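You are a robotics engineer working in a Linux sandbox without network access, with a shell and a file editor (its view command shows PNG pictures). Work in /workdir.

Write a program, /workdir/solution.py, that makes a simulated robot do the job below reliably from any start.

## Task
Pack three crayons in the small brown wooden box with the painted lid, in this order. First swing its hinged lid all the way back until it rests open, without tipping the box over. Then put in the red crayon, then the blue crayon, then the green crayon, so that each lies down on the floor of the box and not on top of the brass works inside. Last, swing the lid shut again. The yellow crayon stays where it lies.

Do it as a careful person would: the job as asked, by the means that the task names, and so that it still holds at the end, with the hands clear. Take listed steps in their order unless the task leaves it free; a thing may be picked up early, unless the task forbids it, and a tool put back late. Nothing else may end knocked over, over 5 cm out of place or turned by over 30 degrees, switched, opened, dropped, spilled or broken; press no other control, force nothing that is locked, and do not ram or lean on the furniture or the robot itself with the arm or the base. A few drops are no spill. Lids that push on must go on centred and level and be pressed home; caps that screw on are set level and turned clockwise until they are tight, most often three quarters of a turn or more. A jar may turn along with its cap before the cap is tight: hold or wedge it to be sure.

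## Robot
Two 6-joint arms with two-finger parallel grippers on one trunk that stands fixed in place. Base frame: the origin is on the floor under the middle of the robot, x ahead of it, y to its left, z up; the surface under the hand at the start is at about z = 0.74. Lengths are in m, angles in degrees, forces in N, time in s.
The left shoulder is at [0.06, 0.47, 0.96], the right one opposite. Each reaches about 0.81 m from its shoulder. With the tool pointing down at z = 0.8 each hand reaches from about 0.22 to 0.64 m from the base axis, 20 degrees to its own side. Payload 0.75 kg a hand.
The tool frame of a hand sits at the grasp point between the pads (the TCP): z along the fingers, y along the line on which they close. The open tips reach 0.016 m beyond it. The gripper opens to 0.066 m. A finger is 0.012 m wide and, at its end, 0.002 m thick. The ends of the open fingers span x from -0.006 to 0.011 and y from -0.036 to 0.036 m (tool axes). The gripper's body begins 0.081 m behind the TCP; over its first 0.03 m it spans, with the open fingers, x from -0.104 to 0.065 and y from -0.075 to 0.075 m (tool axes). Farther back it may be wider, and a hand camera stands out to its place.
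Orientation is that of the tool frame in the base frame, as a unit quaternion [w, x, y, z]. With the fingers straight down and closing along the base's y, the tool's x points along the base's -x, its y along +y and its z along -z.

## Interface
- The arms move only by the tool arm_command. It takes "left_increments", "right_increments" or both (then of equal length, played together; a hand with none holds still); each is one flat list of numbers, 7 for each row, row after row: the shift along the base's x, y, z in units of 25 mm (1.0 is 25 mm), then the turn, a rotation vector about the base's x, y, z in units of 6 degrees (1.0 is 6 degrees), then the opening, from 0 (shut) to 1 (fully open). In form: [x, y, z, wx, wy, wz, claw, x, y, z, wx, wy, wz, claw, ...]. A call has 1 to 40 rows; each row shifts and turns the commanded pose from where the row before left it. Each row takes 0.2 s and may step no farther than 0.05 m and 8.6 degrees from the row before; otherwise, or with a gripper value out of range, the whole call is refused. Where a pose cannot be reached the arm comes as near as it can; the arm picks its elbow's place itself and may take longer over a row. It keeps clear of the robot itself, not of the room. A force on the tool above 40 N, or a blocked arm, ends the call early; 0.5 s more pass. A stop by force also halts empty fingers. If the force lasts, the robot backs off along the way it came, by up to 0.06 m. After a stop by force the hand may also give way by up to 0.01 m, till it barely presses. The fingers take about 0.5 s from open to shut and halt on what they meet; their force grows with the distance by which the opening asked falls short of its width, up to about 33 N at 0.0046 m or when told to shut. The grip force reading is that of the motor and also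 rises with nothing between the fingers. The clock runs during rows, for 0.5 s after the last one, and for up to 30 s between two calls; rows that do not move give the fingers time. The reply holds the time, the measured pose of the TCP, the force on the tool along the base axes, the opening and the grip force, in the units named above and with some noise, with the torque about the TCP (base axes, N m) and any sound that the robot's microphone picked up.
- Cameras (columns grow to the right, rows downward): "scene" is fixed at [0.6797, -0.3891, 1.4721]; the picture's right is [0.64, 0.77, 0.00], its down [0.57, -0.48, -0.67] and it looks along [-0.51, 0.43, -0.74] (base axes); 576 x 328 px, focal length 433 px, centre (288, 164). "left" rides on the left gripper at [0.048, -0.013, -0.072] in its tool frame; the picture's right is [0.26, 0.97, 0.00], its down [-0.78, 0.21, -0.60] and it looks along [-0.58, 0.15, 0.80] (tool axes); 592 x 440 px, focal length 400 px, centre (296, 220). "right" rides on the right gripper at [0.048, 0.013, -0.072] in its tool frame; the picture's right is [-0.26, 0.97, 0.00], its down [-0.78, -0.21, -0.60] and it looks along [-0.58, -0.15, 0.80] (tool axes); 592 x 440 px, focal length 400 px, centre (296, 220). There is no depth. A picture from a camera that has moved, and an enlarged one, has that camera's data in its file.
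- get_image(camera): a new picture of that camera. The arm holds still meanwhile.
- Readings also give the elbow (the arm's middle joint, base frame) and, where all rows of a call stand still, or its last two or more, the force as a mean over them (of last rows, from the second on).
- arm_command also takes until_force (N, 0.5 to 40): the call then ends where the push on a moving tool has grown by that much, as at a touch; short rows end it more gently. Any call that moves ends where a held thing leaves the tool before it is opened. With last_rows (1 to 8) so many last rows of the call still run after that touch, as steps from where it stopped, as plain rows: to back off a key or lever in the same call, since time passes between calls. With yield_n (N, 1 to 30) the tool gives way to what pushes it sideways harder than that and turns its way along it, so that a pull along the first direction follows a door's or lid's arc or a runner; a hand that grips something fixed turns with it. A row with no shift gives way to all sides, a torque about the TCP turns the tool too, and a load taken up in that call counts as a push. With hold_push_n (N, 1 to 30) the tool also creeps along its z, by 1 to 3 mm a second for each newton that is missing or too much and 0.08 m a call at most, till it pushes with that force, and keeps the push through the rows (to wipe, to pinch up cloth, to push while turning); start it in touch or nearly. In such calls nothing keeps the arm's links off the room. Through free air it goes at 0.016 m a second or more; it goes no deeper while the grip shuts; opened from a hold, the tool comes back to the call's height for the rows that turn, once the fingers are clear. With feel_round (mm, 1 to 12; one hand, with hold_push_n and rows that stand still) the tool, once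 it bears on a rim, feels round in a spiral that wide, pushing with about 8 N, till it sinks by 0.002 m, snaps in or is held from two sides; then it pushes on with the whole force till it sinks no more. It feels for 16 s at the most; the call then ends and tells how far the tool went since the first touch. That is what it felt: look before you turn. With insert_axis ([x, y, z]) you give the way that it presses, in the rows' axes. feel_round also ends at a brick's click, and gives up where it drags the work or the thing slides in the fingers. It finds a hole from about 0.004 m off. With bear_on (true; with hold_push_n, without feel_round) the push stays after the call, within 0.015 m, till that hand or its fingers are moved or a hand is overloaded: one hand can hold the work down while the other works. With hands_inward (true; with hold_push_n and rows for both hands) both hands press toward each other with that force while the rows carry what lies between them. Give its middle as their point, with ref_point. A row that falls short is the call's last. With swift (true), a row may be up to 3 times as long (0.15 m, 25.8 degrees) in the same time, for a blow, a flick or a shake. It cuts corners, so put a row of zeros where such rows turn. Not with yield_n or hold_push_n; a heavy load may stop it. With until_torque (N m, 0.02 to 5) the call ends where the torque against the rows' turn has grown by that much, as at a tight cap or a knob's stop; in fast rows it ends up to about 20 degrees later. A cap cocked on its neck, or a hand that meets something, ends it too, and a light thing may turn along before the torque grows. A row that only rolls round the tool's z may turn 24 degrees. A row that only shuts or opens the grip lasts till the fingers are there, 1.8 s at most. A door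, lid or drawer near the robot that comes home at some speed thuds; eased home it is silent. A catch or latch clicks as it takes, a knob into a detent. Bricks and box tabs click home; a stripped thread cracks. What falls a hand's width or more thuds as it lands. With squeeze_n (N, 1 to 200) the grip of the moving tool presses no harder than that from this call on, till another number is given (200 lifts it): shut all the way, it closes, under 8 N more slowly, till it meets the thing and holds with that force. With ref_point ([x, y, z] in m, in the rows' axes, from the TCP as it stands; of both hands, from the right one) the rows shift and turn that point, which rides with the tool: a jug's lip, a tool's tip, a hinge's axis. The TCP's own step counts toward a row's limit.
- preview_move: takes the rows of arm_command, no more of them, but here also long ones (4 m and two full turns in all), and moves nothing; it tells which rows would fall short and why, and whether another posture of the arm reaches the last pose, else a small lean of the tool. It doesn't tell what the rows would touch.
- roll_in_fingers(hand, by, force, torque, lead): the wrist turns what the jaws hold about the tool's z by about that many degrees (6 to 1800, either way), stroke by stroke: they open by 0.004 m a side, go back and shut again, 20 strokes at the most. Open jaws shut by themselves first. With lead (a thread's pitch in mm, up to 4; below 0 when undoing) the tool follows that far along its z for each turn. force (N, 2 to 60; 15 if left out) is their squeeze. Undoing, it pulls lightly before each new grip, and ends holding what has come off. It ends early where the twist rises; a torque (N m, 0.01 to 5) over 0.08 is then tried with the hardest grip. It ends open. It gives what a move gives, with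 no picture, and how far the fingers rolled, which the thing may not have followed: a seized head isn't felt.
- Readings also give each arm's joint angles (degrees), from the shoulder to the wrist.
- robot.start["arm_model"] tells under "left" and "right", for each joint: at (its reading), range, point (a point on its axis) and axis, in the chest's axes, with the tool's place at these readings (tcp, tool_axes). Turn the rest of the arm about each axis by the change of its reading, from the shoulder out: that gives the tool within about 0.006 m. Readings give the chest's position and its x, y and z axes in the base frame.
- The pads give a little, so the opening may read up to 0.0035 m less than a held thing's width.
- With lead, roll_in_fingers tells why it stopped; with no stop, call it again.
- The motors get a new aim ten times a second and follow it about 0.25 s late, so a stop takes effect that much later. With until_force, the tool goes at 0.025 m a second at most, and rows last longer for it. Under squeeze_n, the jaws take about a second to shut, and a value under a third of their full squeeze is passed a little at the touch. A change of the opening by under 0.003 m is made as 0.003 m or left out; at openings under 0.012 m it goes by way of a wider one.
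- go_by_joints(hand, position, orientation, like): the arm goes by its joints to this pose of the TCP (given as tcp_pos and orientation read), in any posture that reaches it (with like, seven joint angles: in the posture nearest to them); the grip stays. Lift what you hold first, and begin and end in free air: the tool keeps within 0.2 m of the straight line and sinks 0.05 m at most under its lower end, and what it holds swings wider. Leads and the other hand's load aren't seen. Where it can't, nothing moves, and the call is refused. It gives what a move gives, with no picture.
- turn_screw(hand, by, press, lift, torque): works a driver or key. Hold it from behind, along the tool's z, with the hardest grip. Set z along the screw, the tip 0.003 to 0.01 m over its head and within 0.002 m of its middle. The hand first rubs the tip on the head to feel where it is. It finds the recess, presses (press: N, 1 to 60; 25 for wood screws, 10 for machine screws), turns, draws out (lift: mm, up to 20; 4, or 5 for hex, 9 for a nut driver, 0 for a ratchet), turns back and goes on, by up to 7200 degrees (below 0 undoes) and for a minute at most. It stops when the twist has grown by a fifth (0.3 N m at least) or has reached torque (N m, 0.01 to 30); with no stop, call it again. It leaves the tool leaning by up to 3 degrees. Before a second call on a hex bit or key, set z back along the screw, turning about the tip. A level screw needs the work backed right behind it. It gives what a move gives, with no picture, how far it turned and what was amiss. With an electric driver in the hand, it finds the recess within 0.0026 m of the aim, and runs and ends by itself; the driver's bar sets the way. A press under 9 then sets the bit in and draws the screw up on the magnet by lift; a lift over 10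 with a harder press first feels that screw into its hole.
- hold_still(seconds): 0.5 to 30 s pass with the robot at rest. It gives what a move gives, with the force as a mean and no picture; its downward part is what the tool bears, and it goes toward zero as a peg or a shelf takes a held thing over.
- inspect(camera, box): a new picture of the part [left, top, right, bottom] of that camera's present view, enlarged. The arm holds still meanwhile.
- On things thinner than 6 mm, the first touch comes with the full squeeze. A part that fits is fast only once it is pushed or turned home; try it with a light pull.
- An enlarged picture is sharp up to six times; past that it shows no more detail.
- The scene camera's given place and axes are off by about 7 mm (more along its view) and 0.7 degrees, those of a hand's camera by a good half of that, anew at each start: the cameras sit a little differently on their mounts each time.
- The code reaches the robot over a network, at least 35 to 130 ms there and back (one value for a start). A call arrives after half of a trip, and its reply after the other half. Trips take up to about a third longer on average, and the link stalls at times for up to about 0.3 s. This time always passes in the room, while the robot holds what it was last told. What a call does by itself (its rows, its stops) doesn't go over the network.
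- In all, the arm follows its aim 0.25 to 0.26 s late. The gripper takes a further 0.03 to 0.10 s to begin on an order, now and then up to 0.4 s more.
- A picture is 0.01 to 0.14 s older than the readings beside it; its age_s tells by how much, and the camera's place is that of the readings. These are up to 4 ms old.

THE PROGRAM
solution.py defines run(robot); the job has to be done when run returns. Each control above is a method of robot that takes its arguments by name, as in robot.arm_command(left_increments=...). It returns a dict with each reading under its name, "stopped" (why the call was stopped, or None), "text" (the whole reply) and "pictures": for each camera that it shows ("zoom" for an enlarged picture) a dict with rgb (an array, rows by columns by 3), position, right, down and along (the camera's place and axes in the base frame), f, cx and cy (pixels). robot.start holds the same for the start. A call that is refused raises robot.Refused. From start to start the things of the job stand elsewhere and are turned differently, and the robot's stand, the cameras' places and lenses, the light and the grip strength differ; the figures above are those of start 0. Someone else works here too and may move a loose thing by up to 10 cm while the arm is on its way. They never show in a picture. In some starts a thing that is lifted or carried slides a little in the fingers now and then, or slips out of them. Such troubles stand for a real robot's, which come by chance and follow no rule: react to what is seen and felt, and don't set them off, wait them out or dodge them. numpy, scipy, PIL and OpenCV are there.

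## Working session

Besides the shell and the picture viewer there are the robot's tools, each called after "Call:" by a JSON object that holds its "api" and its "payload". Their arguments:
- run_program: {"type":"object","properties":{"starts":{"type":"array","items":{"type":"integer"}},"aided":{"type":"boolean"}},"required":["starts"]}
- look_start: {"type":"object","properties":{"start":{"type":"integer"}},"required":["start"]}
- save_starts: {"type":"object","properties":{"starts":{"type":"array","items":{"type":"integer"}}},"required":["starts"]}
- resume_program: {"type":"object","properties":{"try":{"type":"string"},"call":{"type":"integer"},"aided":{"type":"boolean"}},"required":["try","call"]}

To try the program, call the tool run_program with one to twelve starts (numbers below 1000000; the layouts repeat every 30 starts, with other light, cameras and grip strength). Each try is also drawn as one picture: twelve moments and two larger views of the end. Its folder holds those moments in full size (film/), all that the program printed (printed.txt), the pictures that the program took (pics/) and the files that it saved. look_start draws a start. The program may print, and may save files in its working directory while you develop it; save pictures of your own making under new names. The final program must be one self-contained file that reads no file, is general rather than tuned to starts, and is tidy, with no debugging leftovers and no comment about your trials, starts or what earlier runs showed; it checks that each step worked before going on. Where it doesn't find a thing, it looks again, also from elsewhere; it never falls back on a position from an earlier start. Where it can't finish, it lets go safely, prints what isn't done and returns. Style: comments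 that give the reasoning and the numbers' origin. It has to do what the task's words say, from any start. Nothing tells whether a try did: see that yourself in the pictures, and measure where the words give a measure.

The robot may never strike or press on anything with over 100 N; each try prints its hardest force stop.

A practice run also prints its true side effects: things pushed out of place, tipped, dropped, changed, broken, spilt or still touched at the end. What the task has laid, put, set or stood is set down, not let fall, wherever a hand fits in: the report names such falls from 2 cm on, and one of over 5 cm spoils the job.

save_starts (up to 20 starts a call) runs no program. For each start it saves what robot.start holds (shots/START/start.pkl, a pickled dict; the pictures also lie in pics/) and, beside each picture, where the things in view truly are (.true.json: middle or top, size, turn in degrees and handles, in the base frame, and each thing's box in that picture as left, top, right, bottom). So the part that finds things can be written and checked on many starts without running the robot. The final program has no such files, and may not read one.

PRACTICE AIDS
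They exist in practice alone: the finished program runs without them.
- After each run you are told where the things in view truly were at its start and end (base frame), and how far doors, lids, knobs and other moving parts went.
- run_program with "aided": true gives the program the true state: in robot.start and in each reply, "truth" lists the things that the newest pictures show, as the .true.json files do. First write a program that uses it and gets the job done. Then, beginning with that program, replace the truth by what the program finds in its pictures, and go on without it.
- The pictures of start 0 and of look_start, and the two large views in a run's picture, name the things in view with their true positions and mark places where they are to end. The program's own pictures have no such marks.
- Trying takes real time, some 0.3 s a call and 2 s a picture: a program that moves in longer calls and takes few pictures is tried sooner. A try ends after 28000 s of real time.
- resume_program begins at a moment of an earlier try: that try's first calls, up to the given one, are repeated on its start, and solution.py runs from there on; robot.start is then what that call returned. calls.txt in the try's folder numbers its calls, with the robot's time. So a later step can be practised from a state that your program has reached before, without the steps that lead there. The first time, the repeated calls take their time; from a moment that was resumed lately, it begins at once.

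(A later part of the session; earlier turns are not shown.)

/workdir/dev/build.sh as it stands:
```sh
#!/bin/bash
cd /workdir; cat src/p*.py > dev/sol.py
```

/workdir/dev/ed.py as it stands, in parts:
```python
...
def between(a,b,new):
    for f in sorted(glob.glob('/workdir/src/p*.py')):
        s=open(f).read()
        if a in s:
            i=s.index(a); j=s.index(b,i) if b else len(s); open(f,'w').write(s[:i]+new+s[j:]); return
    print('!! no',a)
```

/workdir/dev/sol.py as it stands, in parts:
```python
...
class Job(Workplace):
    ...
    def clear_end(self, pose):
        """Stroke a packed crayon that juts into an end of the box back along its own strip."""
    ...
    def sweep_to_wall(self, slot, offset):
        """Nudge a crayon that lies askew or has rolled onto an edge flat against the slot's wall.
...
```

```bash
cd /workdir; cat src/p5_plan.py
```

```text
# ---------------------------------------------------------------------------
# Planning. Every limit adds a risk of exp(-room to spare / scale), so a sum of
# risks under about 1 keeps all of them; matters of taste are added to that sum.
# ---------------------------------------------------------------------------

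# From shoulder to wrist, with the elbow bent by 24 degrees. In a straighter arm
# the joints' friction alone reads as the 40 N at which the robot stops.
LONGEST_REACH = 0.5925
JOINT_LOW = np.array([-120, -60, 0, -130, 14, -166]) * DEG
JOINT_HIGH = np.array([120, 68, 165, 130, 123, 166]) * DEG
CLUTTER_Z, TALL_CLUTTER_Z = TABLE_Z + 0.06, TABLE_Z + 0.25   # wool and trays; the lantern
FLOOR = block((-80, 80), (-55, 55), (0, 20))
CRANK = block((80, 118), (0, 35), (5, 55))
SWEPT_BY_BOX = block((-80, 118), (-68, 90), (0, 190))
FINGER_POINTS = np.vstack([FINGER_END + part * (FINGER_WAIST - FINGER_END)
                           for part in (0, 0.1, 0.2, 0.33, 0.47, 0.63, 0.8, 1)] + [FINGER_ROOT])
PAD_MIDDLE, PAD_HALF, PAD_END = 3.1 * MM, 4.9 * MM, 16 * MM
TAB_OPENING, CRAYON_OPENING, RELEASE_OPENING = 0.060, 0.022, 0.015
STAND_OFF, PUSH_GAP = 0.035, 0.018


def danger(spare, scale):
    """exp(-spare / scale), continued as a straight line once the limit is well passed."""
    x = -np.asarray(spare) / scale
    return np.exp(np.minimum(x, 2)) * (1 + np.maximum(x - 2, 0))


def distance_to_box(points):
    """Distance from the walls, floor, works and crank (box frame). To the touch the barrel
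    has domed ends, which the pictures do not show."""
    wall = np.stack([np.abs(distance_to(grown(HOLLOW, 4 * MM)[:, :2], points[..., :2])) - 4 * MM,
                     points[..., 2] - BODY[1, 2]], axis=-1)
    return np.minimum.reduce([
        length(np.maximum(wall, 0)) + 3 * np.minimum(wall.max(-1), 0),   # thin, but no way leads through it
        distance_to(BARREL_AXIS + np.outer([-1, 1], BARREL_HALF * EX), points) - BARREL_RADIUS,
        *(distance_to(part, points) for part in (FLOOR, WORKS, CRANK))])


def distance_to_crayon(pose, points):
    return distance_to(block((-42, 40), (0, 0), (0, 0)), carry(inverse(pose), points)) - CRAYON_RADIUS


class Room:
    """What an arm must keep clear of: the box, the sewing machine, crayons, and clutter."""

    def __init__(self, box, lid_angles, machine, crayons, spots=()):
        self.box, self.lid_angles, self.machine, self.crayons = box, lid_angles, machine, list(crayons)
        self.spots = np.array([origin(pose)[:2] for pose in [box, *self.crayons, *spots]])

    def risk(self, hand, tools, opening, lid_angle=None, wary=0.0, held=None, low=False, on_tab=False):
        """The risk of each tool pose. With on_tab the fingers may touch the tab, with low
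        they may go down to the table; wary widens all margins; held is a crayon in the tool."""
        shape = tools.shape[:-2]
        tools = tools.reshape(-1, 4, 4)
        q, wrist = joints(hand, tools), carry(tools, -WRIST_TO_TCP * EZ)
        total = (danger(LONGEST_REACH - length(wrist - SHOULDER[hand]), 4 * MM)
                 + danger(np.minimum(q - JOINT_LOW, JOINT_HIGH - q).min(1), 4 * DEG))
        near = total < 20
        total[~near] += 200
        if near.any():
            wary, *angles = (np.broadcast_to(value, shape).ravel()[near] for value in
                             (wary, *(self.lid_angles if lid_angle is None else [lid_angle])))
            spheres = gripper_spheres(hand)
            forearm = np.linspace(wrist[near], elbow(hand, q[near]), 7, axis=1)[:, 1:-1]
            body = np.concatenate([carry(tools[near], spheres[:, :3]), forearm], axis=1)
            fingers = np.vstack(both_fingers(FINGER_POINTS, opening))
            if held is not None:
                fingers = np.vstack([fingers, carry(held, along_crayon([-48, 0, 20, 48]) + CRAYON_RADIUS * EZ)])
            total[near] += np.minimum(200, self._contact_risk(
                carry(tools[near], fingers), body, np.append(spheres[:, 3], [0.04] * 5),
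                angles, on_tab, wary, low))
        return total.reshape(shape)

    def _contact_risk(self, fingers, body, radii, angles, on_tab, wary, low):
        def gaps(frame, distance):
            return (distance(carry(frame, fingers)).min(1) - wary,
                    (distance(carry(frame, body)) - radii).min(1) - wary)

        def from_cuboids(*cuboids):
            return lambda points: np.minimum.reduce([distance_to(c, points) for c in cuboids])

        to_box = inverse(self.box)
        finger_gap, body_gap = gaps(to_box, distance_to_box)
        risk = danger(finger_gap + MM, 2 * MM) + danger(body_gap - 3 * MM, 4 * MM)
        lid = from_cuboids(LID) if on_tab else from_cuboids(LID, TAB)
        finger_gap, body_gap = np.min([gaps(inverse(lid_pose(each)) @ to_box, lid) for each in angles], axis=0)
        risk += danger(finger_gap + MM, 1.2 * MM if on_tab else 2 * MM) + danger(body_gap - 3 * MM, 4 * MM)
        risk += danger(np.minimum(*gaps(np.eye(4), from_cuboids(DECK))) - 8 * MM, 5 * MM)
        if self.machine is not None:
            machine = from_cuboids(MACHINE_FRAME, MACHINE_LEVER, MACHINE_BED - 15 * MM * EZ, SILL, WALL)
            risk += danger(np.minimum(*gaps(inverse(self.machine), machine)) - 12 * MM, 8 * MM)
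        lowest = fingers[..., 2].min(1) - wary
        for pose in self.crayons if lowest.min() < CLUTTER_Z else ():
            risk += danger(distance_to_crayon(pose, fingers).min(1) - wary, 2 * MM)
        risk += danger(lowest - (TABLE_Z - 10 * MM if low else TABLE_Z + 15 * MM), 2 * MM)
        # Away from the things of the job nothing was surveyed, so the hand stays high there.
        away = length(body[:, :-5, None, :2] - self.spots).min(-1)
        ceiling = np.clip(CLUTTER_Z + away - 0.22, CLUTTER_Z, TALL_CLUTTER_Z)
        return risk + danger((body[:, :-5, 2] - radii[:-5] - ceiling).min(1) - wary, 5 * MM)


def plan(cost, low, high, count=1500, rounds=50, size=48):
    """The least cost within these bounds and its parameters, by differential evolution."""
    rng = np.random.default_rng(count)
    crowd = scatter(low, high, count)
    values = cost(crowd)
    for _ in range(rounds):
        order = np.argsort(values)[:size]
        crowd, values = crowd[order], values[order]
        good, a, b = (crowd[rng.integers(among, size=size)] for among in (size // 5, size, size))
        young = crowd + rng.uniform(0.4, 0.9, (size, 1)) * (good - crowd + a - b)
        young = np.clip(np.where(rng.random(crowd.shape) < 0.85, young, crowd), low, high)
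        tried = cost(young)
        crowd, values = np.where((tried < values)[:, None], young, crowd), np.minimum(tried, values)
    return values.min(), crowd[values.argmin()]


def backed_off(tool, by):
    return tool @ shift(-np.multiply.outer(by, EZ))


def plan_route(room, hand, start, goal, opening, held=None):
    """Joint angles along a safe way between two postures, and its risk."""
    steps = np.linspace(0, 1, 21)
    # The straight way in joint space, bent by two humps whose sizes are searched for.
    humps = np.stack([np.interp(steps, [0, 0.25, 0.75, 1], peak) for peak in ([0, 1, 0, 0], [0, 0, 1, 0])], 1)
    ends = origin(forward(hand, [start, goal]))

    def route(p):
        bends = np.zeros((len(p), 2, 6))
        bends[..., [0, 1, 2, 4]] = p.reshape(-1, 2, 4)
        return start + np.outer(steps, goal - start) + humps @ bends

    def risk(p):
        tools = forward(hand, route(p))
        wary = np.minimum(0.25 * length(origin(tools)[..., None, :] - ends).min(-1), 0.025)
        risks = room.risk(hand, tools, opening, wary=wary, held=held)
        return np.maximum(risks - np.maximum(risks[:, :1] * (1 - steps) ** 3, risks[:, -1:] * steps ** 3), 0).max(1)

    bends = np.zeros(8)
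    if risk(bends[None])[0] > 0.3:
        most = np.array([20, 35, 35, 30] * 2) * DEG
        _, bends = plan(lambda p: risk(p) + 0.3 * length(p), -most, most, 100, 12, 20)
    return risk(bends[None])[0], route(bends[None])[0]


def plan_view(room, hand, lens, points, q, distance=0.22, seen=None, unlike=()):
    """A tool pose whose camera sees these points past its open fingers.

    lens is a view whose pose is the camera's mount; seen(eyes) gives the share of the
    points that shows from there; unlike lists camera places to keep away from.
    """
    middle = points.mean(0)

    def tools(p):
        turned = turn(p[:, :3] * [1, 1, 0]) @ turn(EZ, p[:, 2]) @ DOWN
        aim = origin(lens.pose) + lens.rays(p[:, 3:5] * lens.size) * p[:, 5:]
        return shift(middle) @ turned @ shift(-aim)

    def cost(p):
        poses = tools(p)
        eyes = origin(poses @ lens.pose)
        missed = 1 - lens.shows(lens.project(carry(inverse(poses), points)), 25).mean(1)
        return (room.risk(hand, poses, FULL_OPENING, wary=15 * MM) + 4 * missed
                + (4 * (1 - seen(eyes)) if seen else 0) + 2 * np.log(p[:, 5] / distance) ** 2
                + sum(2.5 * danger(length(unit(eyes - middle) - unit(eye - middle)), 0.25) for eye in unlike[-2:])
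                + 2 * (1 - unit(eyes - middle)[:, 2]) + 0.06 * length(joints(hand, poses) - q))

    value, best = plan(cost, [-0.9, -0.9, -4, 0.35, 0.15, 0.7 * distance],
                       [0.9, 0.9, 4, 0.65, 0.6, 1.6 * distance], 2000, 25)
    return value, tools(best[None])[0]


def blend(p, start, end, angles):
    """Parameters at these lid angles, from those at the start (first half) and at the end."""
    part = np.clip((np.asarray(angles) - start) / (end - start), 0, 1)[..., None]
    at_start, at_end = np.split(p, 2, axis=-1)
    return at_start * (1 - part) + at_end * part


def leaning(p):
    """The tool's attitude for a lean about x, a lean about y and a twist, from straight down."""
    return turn(EX, p[..., 0]) @ turn(EY, p[..., 1]) @ turn(EZ, p[..., 2]) @ DOWN


# The spot on each side of the tab that the pads should cover: near its free end,
# so that the fingertips clear the lid while the tab swivels between them.
TAB_SIDES = np.array([(-20, -64, 76.5), (20, -64, 76.5)]) * MM


def plan_pinch(room, hand, start, end):
    """How to raise the lid by its tab: the cost, and the tool in the box frame for lid angles."""
    angles = np.linspace(start, end, 4)

    def tools(p, at):
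        p = blend(p, start, end, at)
        return (shift(carry(lid_pose(at), TAB_SIDES.mean(0))) @ leaning(p)
                @ shift(-p[..., 3:4] * EX - p[..., 4:5] * EZ))

    def cost(p):
        local = tools(p[:, None], angles)
        sides = carry(inverse(local) @ lid_pose(angles), TAB_SIDES)
        depth = PAD_END - sides[..., 2]
        on_pad = np.minimum(depth, PAD_HALF + 0.25 * depth - np.abs(sides[..., 0] - PAD_MIDDLE))
        askew = length((sides[..., 0, :] - sides[..., 1, :])[..., ::2]) / (20 * MM)
        poses = room.box @ local
        ends = np.concatenate([poses[:, ::3], backed_off(poses[:, ::3], STAND_OFF)], axis=1)
        return ((room.risk(hand, poses, 0.042, angles, on_tab=True)
                 + danger(on_pad.min(-1) - MM, 1.5 * MM)).max(1)
                + 0.5 * room.risk(hand, ends, TAB_OPENING, np.tile(angles[::3], 2), on_tab=True).max(1)
                + 0.5 * danger(depth[:, 0].min(1) - 4 * MM, 3 * MM)   # a stretched arm rises by as much as it grips
                + (askew ** 2 + 20 * local[..., 1, 1] ** 2).mean(1)   # a skew grip would turn the box
                + 0.03 * (p[:, 0] ** 2 + p[:, 5] ** 2))

    options = []
    for twist in (-90 * DEG, 90 * DEG):
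        low = [-75 * DEG, -35 * DEG, twist - 20 * DEG, 0, -3 * MM]
        high = [75 * DEG, 35 * DEG, twist + 20 * DEG, 6 * MM, 13 * MM]
        options.append(plan(cost, low * 2, high * 2))
    value, best = min(options, key=first)
    note('   pinch',hand,value,(best*([1/DEG]*3+[1000]*2+[1/DEG]*3+[1000]*2)).round()) #DEV
    return value, lambda at: tools(best, at)


SHUT_FINGERS = np.vstack(both_fingers(np.linspace(FINGER_END, FINGER_WAIST, 21)[:14].reshape(-1, 3), 0))


def plan_push(room, hand, start, end):
    """How to push the lid round with shut fingers: the cost, and the tool in the box frame
    for lid angles and a gap between fingers and lid."""
    angles = np.linspace(start, end, 5)
    face, side = (LID[1, 2], 1) if end < start else (LID[0, 2], -1)

    def sunk(local, rim):
        """How deep the fingers reach through the lid's face, not counting so wide a rim."""
        points = carry(local, SHUT_FINGERS)
        over = (np.abs(points[..., :2]) < LID[1, :2] - rim).all(-1)
        return np.where(over, side * (face - points[..., 2]), -0.05).max(-1)

    def on_lid(p, at):
        p = blend(p, start, end, at)
        return (shift(p[..., 3:4] * EX + p[..., 4:5] * EY + face * EZ) @ turn(EX, at) @ leaning(p)
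                @ shift(-PAD_MIDDLE * EX - PAD_END * EZ))

    def tools(p, at, gap):
        local = on_lid(p, at)
        return lid_pose(at) @ shift(np.multiply.outer(side * (sunk(local, MM) + gap), EZ)) @ local

    def spread(p):
        """The twist and the place along the hinge at the end count from those at the start."""
        return p + np.hstack([0 * p[:, :5], p[:, :5] * [0, 0, 1, 1, 0]])

    def cost(p):
        each = spread(p)[:, None]
        local = on_lid(each, angles)
        # Where a finger's flank meets the lid's edge, it must not slope so that it rides over it.
        slope = (sunk(local, MM) - sunk(local, 11 * MM)) / (10 * MM)
        clear = room.box @ tools(each, angles[::4], PUSH_GAP)
        ends = np.concatenate([clear, backed_off(clear, STAND_OFF)], axis=1)
        return ((room.risk(hand, room.box @ tools(each, angles, 6 * MM), 0, angles) + 0.5 * slope ** 4).max(1)
                + 0.5 * room.risk(hand, ends, 0, np.tile(angles[::4], 2), wary=3 * MM).max(1)
                + 0.05 * ((p[:, [0, 1, 5, 6, 7]] ** 2).sum(1) + (p[:, 3] / 0.05) ** 2)
                + 0.1 * ((p[:, 9] - p[:, 4]) / 0.02) ** 2 + 0.3 * ramp(np.abs(each[:, 0, 8]), 0.06, 0.08))

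    high = np.array([75 * DEG, 70 * DEG, 4, 66 * MM, -25 * MM, 75 * DEG, 70 * DEG, 1, 5 * MM, -25 * MM])
    low = np.where(high < 0, -48 * MM, -high)
    value, best = plan(cost, low, high)
    note('   push',hand,value,(best*([1/DEG]*3+[1000]*2+[1/DEG]*3+[1000]*2)).round()) #DEV
    return value, lambda at, gap=0.0: tools(spread(best[None])[0], at, gap)


# The four strips of floor around the works: where a crayon lies in each, against the wall, and
# the way in from that wall. Each takes one crayon. The front one is 13 mm wide and the rear
# one 16 mm. At the ends the barrel leaves a pinch of 9 mm, with room again under it.
SLOTS = {"front": (np.array([0, -42, 25]) * MM, EY), "rear": (np.array([0, 42, 25]) * MM, -EY),
         "crank end": (np.array([67, 0, 25]) * MM, -EX), "far end": (np.array([-67, 0, 25]) * MM, EX)}
ENDS = ("crank end", "far end")

# The fingers fit into none of them, so the crayon goes in aslant till its point rests on the
# floor, and only then is let go. The point's way there: back, in from the wall, and up. Just
# over the comb it brushes the wall, which guides it more exactly than the arm could.
WAY_IN = np.array([(20, 12, 75), (10, 5, 32), (7, -1.5, 21), (3, -0.5, 7), (0, 0, 0.5)]) * MM

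# A hold: which way round, the crayon's pitch between the pads, and where along it they sit.
HOLD_LOW, HOLD_HIGH = [-1, -42 * DEG, -35 * MM], [1, 42 * DEG, -8 * MM]
# An entry: which way along the strip, the slope, the roll about the crayon, how far the point goes.
ENTRY_LOW, ENTRY_HIGH = [-1, 24 * DEG, -40 * DEG, 37 * MM], [1, 50 * DEG, 40 * DEG, 54 * MM]


def either_way(p):
    return np.where(p > 0, 1.0, -1.0)


def held_crayon(hold):
    """The crayon in the tool frame; its axis is 4.5 mm up from the fingertips' lowest corner."""
    way, pitch, spot = np.moveaxis(hold, -1, 0)
    depth = (4.5 * MM - PAD_HALF * np.abs(np.sin(pitch))) / np.cos(pitch)
    return (shift(PAD_MIDDLE * EX + np.multiply.outer(PAD_END - depth, EZ)) @ turn(EZ, np.pi * (way > 0))
            @ turn(EY, -pitch) @ shift(-np.multiply.outer(spot, EX)))


def gripping(crayon, held, roll):
    """The tool pose that has the crayon in this pose."""
    return crayon @ turn(EX, np.pi + roll) @ inverse(held)


def way_in(slot, entry):
    """The crayon's poses (box frame) along WAY_IN."""
    middle, inward = SLOTS[slot]
    way, slope, roll, point = np.moveaxis(entry[..., None, :], -1, 0)
    back, inset, up = WAY_IN.T
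    if slot in ENDS:
        inset = np.where(inset > 0, inset, inset.min())   # off the wall, the barrel would roll it over
        # The point goes right up to the front wall, so that the blunt end clears the rear one.
        way, point = np.full_like(way, -inward[0]), HOLLOW[1, 1] - CRAYON_RADIUS * np.sin(slope)
    elif slot == "front":
        point = 0.8 * point + 4 * MM   # here it slides on by about 5 mm as it sinks, and must not block an end
    along = either_way(way)[..., None] * np.cross(EZ, inward)
    # To the touch a crayon is a square bar, so it needs more room when it is rolled.
    half = CRAYON_RADIUS * (np.cos(roll) + np.abs(np.sin(roll)))
    points = (middle + along * (point - back)[..., None] + inward * (inset + half - CRAYON_RADIUS)[..., None]
              + EZ * (up + half * np.cos(slope) - CRAYON_RADIUS)[..., None])
    # The rear strip has room to keep the fingers off the wall by a slight skew.
    heading = np.arctan2(along[..., 1], along[..., 0]) + either_way(way) * (slot == "rear") * 4 * DEG
    return shift(points) @ turn(EZ, heading) @ turn(EY, slope) @ shift(-CRAYON_HALF * EX)


def entry_cost(room, hand, slot, held, entry):
    crayons = room.box @ way_in(slot, entry)[:, [0, 2, -1]]
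    tools = gripping(crayons, held[..., None, :, :], entry[:, 2:3])
    point = carry(crayons[:, -1], CRAYON_HALF * EX)[:, None]
    lying = point - unit(crayons[:, -1:, :3, 0] * [1, 1, 0]) * np.linspace(0.005, 0.09, 12)[:, None]
    crowding = sum(danger(distance_to_crayon(other, lying).min(1) - CRAYON_RADIUS, 2 * MM)
                   for other in room.crayons)
    return (room.risk(hand, tools, RELEASE_OPENING).max(1) + crowding
            + ((entry[:, 1] - 24 * DEG) / (40 * DEG)) ** 2 + ((entry[:, 3] - 47 * MM) / (30 * MM)) ** 2
            + (entry[:, 2] / ((100 if slot == "rear" else 13) * DEG)) ** 2)


def grasp_cost(room, hand, crayon, hold, roll):
    """The cost of taking a crayon from this pose, or of laying it there."""
    tools = gripping(crayon, held_crayon(hold), roll)
    way = np.stack([tools, backed_off(tools, STAND_OFF)], axis=1)
    return (room.risk(hand, way, CRAYON_OPENING, low=True).max(1)
            + 0.3 * (roll / (15 * DEG)) ** 2 + 0.3 * hold[:, 1] ** 2 + 0.1 * ((hold[:, 2] + 0.022) / 0.02) ** 2
            + 0.15 * (hold[:, 0] > 0))   # that way round the fingers hide most of it from their camera


def plan_packing(room, hand, slot, crayon=None):
    """The cost of bringing a crayon into a slot with one hand, the hold, and the roll of the
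    grasp. Without a crayon it is the cost for one that lies just right."""
    def cost(p):
        total = entry_cost(room, hand, slot, held_crayon(p[:, :3]), p[:, 4:])
        return total + (0.6 * p[:, 1] ** 2 if crayon is None else grasp_cost(room, hand, crayon, p[:, :3], p[:, 3]))

    value, best = plan(cost, [*HOLD_LOW, -25 * DEG, *ENTRY_LOW], [*HOLD_HIGH, 25 * DEG, *ENTRY_HIGH], 1200, 35, 40)
    plan_packing.last=best #DEV
    return value, best[:3], best[3]


def plan_entry(room, hand, slot, held):
    """The cost of the best way into a slot for a crayon held like this, and that entry."""
    return plan(lambda p: entry_cost(room, hand, slot, held, p), ENTRY_LOW, ENTRY_HIGH, 400, 20, 30)


# Ways of a fingertip: in from a slot's middle, and up from the table. It presses
# in front of the barrel's axis, or the crayon would see-saw over the barrel's end.
PRESS_WAY = np.array([(-1, 95), (-1, 58), (-1, 50), (-1, 32)]) * MM
PRESS_SPAN = np.array([-12, 10]) * MM


def plan_finger(room, hand, slot, way=PRESS_WAY, span=PRESS_SPAN):
    """How to take one fingertip along a way, somewhere in a span of the slot's length, with the other
    finger outside the wall. Gives the cost, the opening, that fingertip (tool frame), and the tool
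    (box frame) for points of the way."""
    middle, inward = SLOTS[slot]
    across = np.abs(inward)

    def tip(p):
        side = either_way(leaning(p)[..., :3, 1] @ inward)
        return PAD_MIDDLE * EX + PAD_END * EZ + np.multiply.outer(side * (p[..., 4] / 2 + MM), EY)

    def tools(p, points):
        spots = middle * across + p[..., 3:4] * across[[1, 0, 2]] + np.asarray(points) @ [inward, EZ]
        return shift(spots) @ leaning(p) @ shift(-tip(p))

    def cost(p):
        return (room.risk(hand, room.box @ tools(p[:, None], way), p[0, 4], low=True).max(1) + 4 * p[:, 4]
                + 0.4 * length(p[:, :2]) ** 2 + ((p[:, 3] - span[1]) / 0.025) ** 2)

    options = []
    for twist, opening in itertools.product(np.array([0, 180]) - 90 * across[0], (0.028, FULL_OPENING)):
        centre = np.array([0, 0, twist * DEG, span.mean(), opening])
        half = [*(25 + 20 * across[:2]) * DEG, 40 * DEG, np.ptp(span) / 2, 0]
        options.append(plan(cost, centre - half, centre + half, 200, 20, 20))
    value, best = min(options, key=first)
    note('   press', hand, slot, value, best / [DEG, DEG, DEG, MM, MM]) #DEV
    return value, best[4], tip(best), lambda points: tools(best, points)


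def plan_relay(room, giver, crayon, taker, hold, views):
    """Where one hand should lay a crayon down so that a hand can take it with the given hold.
    Gives the cost, the first hand's hold and roll, and the crayon's new pose."""
    around = lattice(block((-75, 75), (-36, 36), (-5, -5)), (7, 5, 1))
    # The table is convex, so it surely is under every place between the things on it.
    hull = cv2.convexHull(room.spots.astype(np.float32))

    def laid(p):
        return on_table(p[..., 4:]) @ shift(CRAYON_RADIUS * EZ)

    def cost(p):
        poses, level = laid(p), np.zeros(len(p))
        points = carry(poses, around)
        bare = np.max([evidence(view, "table", points[..., None, :], 0) for view in views], axis=0)
        gap = np.min([distance_to(SWEPT_BY_BOX, carry(inverse(room.box), points)),
                      *(distance_to_crayon(other, points) for other in room.crayons)], axis=(0, 2))
        inside = [cv2.pointPolygonTest(hull, spot, True) for spot in p[:, 4:6].tolist()]
        return (grasp_cost(room, giver, crayon, p[:, :3], p[:, 3])
                + grasp_cost(room, giver, poses, p[:, :3], level)
                + grasp_cost(room, taker, poses, np.tile(hold, (len(p), 1)), level)
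                + 3 * (1 - bare.mean(1)) + danger(gap, 8 * MM) + danger(np.add(inside, 0.04), 0.015))

    value, best = plan(cost, [*HOLD_LOW, -35 * DEG, 0.29, -0.2, -4], [1, 42 * DEG, 0.015, 35 * DEG, 0.55, 0.25, 4])
    return value, best[:3], best[3], laid(best)
```

```bash
cd /workdir; cat dev/harness.py
```

```text
"""Dev wrapper: logs every call, compares beliefs with the truth in aided runs."""
import sys; sys.path.insert(0,'/workdir/dev')
import sol, pickle, time, traceback, builtins
from sol import *
SOURCE=open(sol.__file__).read()
class Rec:
    def __init__(s,robot):
        s.r=robot; s.start=robot.start; s.Refused=robot.Refused; s.log=[('start',{},dict(robot.start))]; s.truth=robot.start.get('truth'); s.f=open('notes.txt','w',buffering=1); s.aided=bool(s.truth)
    def __getattr__(s,n):
        def call(**k):
            o=getattr(s.r,n)(**k); s.log.append((n,k,o))
            if o.get('truth') and o.get('pictures'): s.truth=o['truth']
            return o
        return call
def fmt(a):
    if isinstance(a,(float,np.floating)): return f'{a:.3g}'
    if isinstance(a,(list,tuple,np.ndarray)): return '['+' '.join(fmt(x) for x in a)+']'
    return str(a)
def tbox(T):
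    b=[t for t in T or () if t['name']=='music box']
    return (shift([*b[0]['centre'][:2],0.74])@turn(EZ,b[0]['yaw']*DEG),b[0]['tilt']) if b else (None,None)
def cmp_crayon(R,job,P):
    B,_=tbox(R.truth); C=[t for t in R.truth or () if t['name']=='wax crayon']; p=crayon_place(P)
    o=f" inbox {fmt((crayon_place(inverse(job.belief.box())@P)/[MM,MM,MM,DEG,DEG]).round(1))}"
    if not C: return o
    t=min(C,key=lambda t:length(t['centre']-origin(P)))
    o+=f" err {fmt(((origin(P)-t['centre'])/MM).round(1))} yaw {(p[3]/DEG-t['yaw']-90+180)%360-180:.0f} dip {p[4]/DEG:.0f}/{t['tilt']}"
    if B is not None and length(origin(B)-t['centre'])<.2: o+=f" true inbox {fmt((carry(inverse(B),t['centre'])/MM).round())} z {fmt((np.array(t['foot_top_z'])-.74)/MM)}"
    return o
def make_note(R):
    def note(*a,box=None,crayon=None,miss=None,held=None,peek=None,machine=None):
        o=f'{len(R.log)-1:3d} '+' '.join(fmt(x) for x in a)
        if peek and R.aided: R.get_image(camera=held[1].hand); R.get_image(camera='scene'); box=peek
        if box:
            B,tilt=tbox(R.truth); L=[t['now'] for t in R.truth or () if t['name']=='music box lid']
            o+=f" box {fmt((box.belief.get('box')/[MM,MM,DEG]).round())} lid {box.belief.lid()/DEG:.1f}"
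            if B is not None: D=inverse(B)@box.belief.box(); o+=f" /{fmt(L)} err {fmt((origin(D)[:2]/MM).round(1))} {rotation_vector(D)[2]/DEG:.1f}"+(f' TILT {tilt}' if tilt else '')
        if machine and machine.machine is not None:
            o+=fmt([*origin(machine.machine)[:2],rotation_vector(machine.machine)[2]/DEG])
            M=[t for t in R.start.get('truth') or () if t['name']=='sewing machine']
            if M: o+=f" true {M[0]['centre']} {M[0]['yaw']+90}"
        if crayon: o+=cmp_crayon(R,crayon,crayon.crayon())
        if held: o+=cmp_crayon(R,held[0],held[1].tool()@held[0].held)
        if miss:
            F=[e[2][miss[0].hand+'_contact_force'] for e in R.log if miss[0].hand+'_contact_force' in e[2]][-1]
            o+=f" miss {fmt(((origin(miss[0].tool())-origin(miss[1]))/MM).round(1))} {length(rotation_vector(inverse(miss[1])@miss[0].tool()))/DEG:.1f} F {fmt(F)}"
        print(o,file=R.f)
    return note
STATES={}
def snap(job,name):
    R=job.robot; keep={id(R):R}
    for k in ('overviews','lenses','surveys'): keep[id(getattr(job,k))]=getattr(job,k)
    d=copy.deepcopy(job.__dict__,keep); d['robot']=None
    for a in d['arms'].values(): a.robot=None
    STATES.setdefault(len(R.log)-1,d); sol.note('snap',name)
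def wrap(name):
    f=getattr(sol.Job,name)
    def g(job,*a,**k): snap(job,name); return f(job,*a,**k)
    setattr(sol.Job,name,g)
for n in ('pack','put_in','swing_lid'): wrap(n)
def restore(R,run,call):
    job=sol.Job.__new__(sol.Job); job.__dict__.update(pickle.load(open(f'/workdir/runs/{run}/states.pkl','rb'))[call]); job.robot=R; job.__dict__.setdefault('surveys',[None]*9)
    for a in job.arms.values(): a.robot=R
    R.log=[('skip',{},{})]*call+R.log; R.aided=True
    return job
def run(robot,resume=None,body=None):
    R=Rec(robot); sol.note=make_note(R); t=time.process_time(); open('sol_used.txt','w').write(SOURCE)
    def pr(*a):
        sol.note('##',*a)
        if a[0]!='Done:': builtins.print(*[str(x)[:110] for x in a])
    sol.print=pr
    try:
        if resume: body(restore(R,*resume))
        else: sol.run(R)
    except Exception: traceback.print_exc(); traceback.print_exc(file=R.f)
    finally:
        pickle.dump(R.log,open('log.pkl','wb')); pickle.dump(STATES,open('states.pkl','wb')); print('calls',len(R.log),'cpu',round(time.process_time()-t))
```

```bash
cd /workdir/dev; cat ed.py; cat > e1.py <<'EOF'
from ed import *
between('    def clear_end(self, pose):', '    def sweep_to_wall(self, slot, offset):', '')
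EOF
cp ../src/p7_job.py ../tmp/p7_with_clear_end.py; python e1.py; ./build.sh; grep -n -B3 -A3 "def sweep_to_wall" sol.py; grep -n clear_end sol.py; cat n.sh; ls ../runs | tail -15
```

```text
import glob
def sub(a,b,n=1):
    hits=[f for f in sorted(glob.glob('/workdir/src/p*.py')) if a in open(f).read()]
    c=sum(open(f).read().count(a) for f in hits)
    if c!=n and n: print('!!',c,'matches:',a[:70]); return
    for f in hits: s=open(f).read(); open(f,'w').write(s.replace(a,b))
def between(a,b,new):
    for f in sorted(glob.glob('/workdir/src/p*.py')):
        s=open(f).read()
        if a in s:
            i=s.index(a); j=s.index(b,i) if b else len(s); open(f,'w').write(s[:i]+new+s[j:]); return
    print('!! no',a)
2150-
2151-        return arm, tip, lambda points: box @ tools(points), reached
2152-
2153:    def sweep_to_wall(self, slot, offset):
2154-        """Nudge a crayon that lies askew or has rolled onto an edge flat against the slot's wall.
2155-        The fingertip passes 3 mm over the comb and rises at the last, which rolls the crayon back."""
2156-        start = max(offset + 13 * MM, 15 * MM)
#!/bin/bash
# n.sh run [from] [to] : condensed notes
awk -v a=${2:-0} -v b=${3:-99999} '$1>=a && $1<=b' /workdir/runs/$1/notes.txt | grep -v -E "^ *[0-9]+ +(press (left|right)|pinch (left|right)|push (left|right)|snap|far |notice [a-z]+ 0 None)" | sed 's/ inbox / /g' | cut -c1-${W:-175}
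038_start33
038_start34
038_start35
039_start1029
039_start126
039_start1330
039_start1631
039_start1932
039_start2233
039_start2534
039_start2835
039_start3136
039_start3437
039_start427
039_start728
```

Call:
{"api": "run_program", "payload": {"starts": [1330,2835,2534,3738,4039,4340,4641,4942,5243,5544,5845,6146], "aided": true}}

```text
start 1330: the program ran to its end; ended at 642 s after 208 calls; force stops 0; side effects: none; picture: runs/040_start1330/film.png
truly, at the start (base frame, m): music box lid middle [0.527, -0.074, 0.816], turned to -0.0 degrees (shut 0.0, open 100.0); wax crayon middle [0.304, -0.071, 0.745], turned -11.0 degrees; music box middle [0.527, -0.073, 0.775], turned -7.0 degrees; wax crayon middle [0.216, 0.229, 0.745], turned 66.0 degrees; wax crayon middle [0.247, 0.086, 0.745], turned -21.0 degrees; sewing run button middle [0.455, -0.26, 0.93], slid to -0.0 (shut 0.0, open 0.003); presser foot middle [0.521, -0.214, 0.858], slid to 0.0003 (shut 0.0, open 0.016); wool ball middle [0.433, 0.274, 0.764], turned 91.0 degrees; wax crayon middle [0.28, 0.27, 0.745], turned 90.0 degrees; sewing machine middle [0.502, -0.365, 0.876], turned -90.0 degrees; wool ball middle [0.432, 0.368, 0.767], turned 90.0 degrees; winder cone middle [0.58, 0.35, 0.825], turned to 0.0 degrees (shut 0.0, open 360.0); bobbin winder middle [0.51, -0.49, 1.014], slid to 0.0 (shut 0.0, open 0.02); music box crank middle [0.625, -0.067, 0.769], turned to -0.0 degrees (shut 0.0, open 360.0); wool winder middle [0.58, 0.295, 0.765], turned -90.0 degrees
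truly, at the end (base frame, m): music box lid middle [0.529, -0.071, 0.816], turned to -0.0 degrees (shut 0.0, open 100.0); music box middle [0.529, -0.07, 0.775], turned -6.0 degrees; wax crayon middle [0.463, -0.065, 0.765], turned 174.0 degrees; bobbin winder middle [0.51, -0.49, 1.014], slid to 0.0 (shut 0.0, open 0.02); stitch dial middle [0.435, -0.515, 0.9], turned to 0.0 degrees (shut 0.0, open 180.0); sewing run button middle [0.455, -0.26, 0.93], slid to -0.0 (shut 0.0, open 0.003); sewing hand wheel middle [0.51, -0.584, 0.945], turned to 0.0 degrees (shut 0.0, open 360.0); sewing machine middle [0.502, -0.365, 0.876], turned -90.0 degrees; sewing machine switch middle [0.406, -0.515, 0.77], turned to -10.0 degrees (shut -10.0, open 10.0); wax crayon middle [0.28, 0.27, 0.745], turned 90.0 degrees; wool ball middle [0.433, 0.274, 0.764], turned 91.0 degrees; winder cone middle [0.58, 0.35, 0.825], turned to 0.0 degrees (shut 0.0, open 360.0); cotton reel middle [0.34, -0.65, 0.762], turned 90.0 degrees; cotton reel middle [0.39, -0.65, 0.762], turned 90.0 degrees; cotton reel middle [0.44, -0.65, 0.762], turned 90.0 degrees
truly, parts that move: music box lid turns from 0 (shut) to 100 (open) degrees: -0 at the start, -0 to 100 on the way, -0 at the end; sewing run button slides from 0 (shut) to 3 (open) mm: -0 at the start, -0 to -0 on the way, -0 at the end; presser foot slides from 0 (shut) to 16 (open) mm: 0.3 at the start, 0.3 to 0.3 on the way, 0.3 at the end; winder cone turns from 0 (shut) to 360 (open) degrees: 0 at the start, 0 to 0 on the way, 0 at the end; bobbin winder slides from 0 (shut) to 20 (open) mm: 0 at the start, 0 to 0 on the way, 0 at the end; music box crank turns from 0 (shut) to 360 (open) degrees: -0 at the start, -0 to -0 on the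 way, -0 at the end; lantern switch turns from -10 (shut) to 10 (open) degrees: -10 at the start, -10 to -10 on the way, -10 at the end; stitch dial turns from 0 (shut) to 180 (open) degrees: 0 at the start, 0 to 0 on the way, 0 at the end
calls 209 cpu 150

start 2835: the program ran to its end; ended at 739 s after 245 calls; force stops 0; side effects: none; picture: runs/040_start2835/film.png
truly, at the start (base frame, m): music box lid middle [0.584, -0.001, 0.816], turned to -0.0 degrees (shut 0.0, open 100.0); wax crayon middle [0.358, -0.025, 0.745], turned 92.0 degrees; music box middle [0.584, -0.002, 0.775], turned -173.0 degrees; wax crayon middle [0.271, 0.145, 0.745], turned -170.0 degrees; wax crayon middle [0.368, 0.055, 0.745], turned 167.0 degrees; sewing run button middle [0.505, -0.21, 0.93], slid to -0.0 (shut 0.0, open 0.003); presser foot middle [0.571, -0.164, 0.858], slid to 0.0003 (shut 0.0, open 0.016); music box crank middle [0.491, -0.031, 0.769], turned to -0.0 degrees (shut 0.0, open 360.0); wax crayon middle [0.33, 0.32, 0.745], turned 90.0 degrees; wool ball middle [0.483, 0.324, 0.764], turned 91.0 degrees; sewing machine middle [0.553, -0.315, 0.876], turned -90.0 degrees; wool ball middle [0.481, 0.418, 0.767], turned 90.0 degrees; bobbin winder middle [0.56, -0.44, 1.014], slid to 0.0 (shut 0.0, open 0.02); stitch dial middle [0.485, -0.465, 0.9], turned to 0.0 degrees (shut 0.0, open 180.0); winder cone middle [0.63, 0.4, 0.825], turned to 0.0 degrees (shut 0.0, open 360.0); wool winder middle [0.63, 0.345, 0.765], turned -90.0 degrees
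truly, at the end (base frame, m): music box lid middle [0.582, 0.001, 0.816], turned to -0.0 degrees (shut 0.0, open 100.0); wax crayon middle [0.579, -0.043, 0.765], turned 98.0 degrees; music box middle [0.582, -0.001, 0.775], turned -172.0 degrees; wax crayon middle [0.568, 0.039, 0.765], turned 27.0 degrees; wax crayon middle [0.516, -0.01, 0.765], turned 8.0 degrees; stitch dial middle [0.485, -0.465, 0.9], turned to 0.0 degrees (shut 0.0, open 180.0); bobbin winder middle [0.56, -0.44, 1.014], slid to 0.0 (shut 0.0, open 0.02); sewing hand wheel middle [0.56, -0.533, 0.945], turned to 0.0 degrees (shut 0.0, open 360.0); sewing machine middle [0.553, -0.315, 0.876], turned -90.0 degrees; sewing machine switch middle [0.456, -0.465, 0.77], turned to -10.0 degrees (shut -10.0, open 10.0); cotton reel middle [0.39, -0.6, 0.762], turned 90.0 degrees; cotton reel middle [0.44, -0.6, 0.762], turned 90.0 degrees; cotton reel middle [0.49, -0.6, 0.762], turned 90.0 degrees; presser foot middle [0.571, -0.164, 0.858], slid to 0.0003 (shut 0.0, open 0.016); cotton reel middle [0.54, -0.6, 0.762], turned 90.0 degrees
truly, parts that move: music box lid turns from 0 (shut) to 100 (open) degrees: -0 at the start, -0 to 100 on the way, -0 at the end; sewing run button slides from 0 (shut) to 3 (open) mm: -0 at the start, -0 to -0 on the way, -0 at the end; presser foot slides from 0 (shut) to 16 (open) mm: 0.3 at the start, 0.3 to 0.3 on the way, 0.3 at the end; music box crank turns from 0 (shut) to 360 (open) degrees: -0 at the start, -0.1 to -0 on the way, -0.1 at the end; bobbin winder slides from 0 (shut) to 20 (open) mm: 0 at the start, 0 to 0 on the way, 0 at the end; stitch dial turns from 0 (shut) to 180 (open) degrees: 0 at the start, 0 to 0 on the way, 0 at the end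; winder cone turns from 0 (shut) to 360 (open) degrees: 0 at the start, 0 to 0 on the way, 0 at the end; wool winder crank turns from 0 (shut) to 360 (open) degrees: 0 at the start, 0 to 0 on the way, 0 at the end
calls 246 cpu 148

start 2534: the program ran to its end; ended at 670 s after 237 calls; force stops 0; side effects: none; picture: runs/040_start2534/film.png
truly, at the start (base frame, m): music box lid middle [0.573, -0.067, 0.816], turned to -0.0 degrees (shut 0.0, open 100.0); wax crayon middle [0.3, -0.278, 0.745], turned -91.0 degrees; music box middle [0.572, -0.066, 0.775], turned 27.0 degrees; wax crayon middle [0.261, 0.143, 0.745], turned -138.0 degrees; wax crayon middle [0.316, -0.122, 0.745], turned -51.0 degrees; sewing run button middle [0.505, -0.31, 0.93], slid to -0.0 (shut 0.0, open 0.003); wax crayon middle [0.33, 0.22, 0.745], turned 90.0 degrees; presser foot middle [0.571, -0.264, 0.858], slid to 0.0003 (shut 0.0, open 0.016); wool ball middle [0.483, 0.224, 0.764], turned 91.0 degrees; bobbin winder middle [0.56, -0.54, 1.014], slid to 0.0 (shut 0.0, open 0.02); sewing machine middle [0.553, -0.415, 0.876], turned -90.0 degrees
truly, at the end (base frame, m): music box lid middle [0.567, -0.069, 0.816], turned to -0.0 degrees (shut 0.0, open 100.0); music box middle [0.566, -0.068, 0.775], turned 24.0 degrees; wax crayon middle [0.589, -0.103, 0.765], turned 114.0 degrees; sewing run button middle [0.505, -0.31, 0.93], slid to -0.0 (shut 0.0, open 0.003); bobbin winder middle [0.56, -0.54, 1.014], slid to 0.0 (shut 0.0, open 0.02); stitch dial middle [0.485, -0.565, 0.9], turned to 0.0 degrees (shut 0.0, open 180.0); sewing machine middle [0.553, -0.415, 0.876], turned -90.0 degrees; sewing needle bar middle [0.554, -0.305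, 0.875], slid to 0.0004 (shut 0.0, open 0.022); sewing hand wheel middle [0.56, -0.633, 0.945], turned to 0.0 degrees (shut 0.0, open 360.0); sewing machine switch middle [0.456, -0.565, 0.77], turned to -10.0 degrees (shut -10.0, open 10.0); presser foot middle [0.571, -0.264, 0.858], slid to 0.0003 (shut 0.0, open 0.016); cotton reel middle [0.39, -0.7, 0.762], turned 90.0 degrees; cotton reel middle [0.44, -0.7, 0.762], turned 90.0 degrees
truly, parts that move: music box lid turns from 0 (shut) to 100 (open) degrees: -0 at the start, -0 to 100 on the way, -0 at the end; sewing run button slides from 0 (shut) to 3 (open) mm: -0 at the start, -0 to -0 on the way, -0 at the end; presser foot slides from 0 (shut) to 16 (open) mm: 0.3 at the start, 0.3 to 0.3 on the way, 0.3 at the end; bobbin winder slides from 0 (shut) to 20 (open) mm: 0 at the start, 0 to 0 on the way, 0 at the end; stitch dial turns from 0 (shut) to 180 (open) degrees: 0 at the start, 0 to 0 on the way, 0 at the end; winder cone turns from 0 (shut) to 360 (open) degrees: 0 at the start, 0 to 0 on the way, 0 at the end; wool winder crank turns from 0 (shut) to 360 (open) degrees: 0 at the start, 0 to 0 on the way, 0 at the end; lantern crank turns from 0 (shut) to 360 (open) degrees: -0 at the start, -0 to -0 on the way, -0 at the end
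Setback: the red crayon has slid in the fingers
calls 238 cpu 146

start 3738: the program ran to its end; ended at 504 s after 181 calls; force stops 0; side effects: none; picture: runs/040_start3738/film.png
truly, at the start (base frame, m): music box lid middle [0.428, -0.063, 0.816], turned to -0.0 degrees (shut 0.0, open 100.0); wax crayon middle [0.288, -0.198, 0.745], turned -145.0 degrees; music box middle [0.429, -0.064, 0.775], turned -116.0 degrees; wax crayon middle [0.301, 0.113, 0.745], turned -82.0 degrees; wax crayon middle [0.289, 0.036, 0.745], turned 140.0 degrees; sewing run button middle [0.455, -0.36, 0.93], slid to -0.0 (shut 0.0, open 0.003); presser foot middle [0.521, -0.314, 0.858], slid to 0.0003 (shut 0.0, open 0.016); music box crank middle [0.403, -0.158, 0.769], turned to -0.0 degrees (shut 0.0, open 360.0); sewing machine middle [0.502, -0.465, 0.876], turned -90.0 degrees; wax crayon middle [0.28, 0.17, 0.745], turned 90.0 degrees; wool ball middle [0.433, 0.174, 0.764], turned 91.0 degrees; stitch dial middle [0.435, -0.615, 0.9], turned to 0.0 degrees (shut 0.0, open 180.0); wool ball middle [0.68, -0.101, 0.767], turned 90.0 degrees; winder cone middle [0.58, 0.25, 0.825], turned to 0.0 degrees (shut 0.0, open 360.0)
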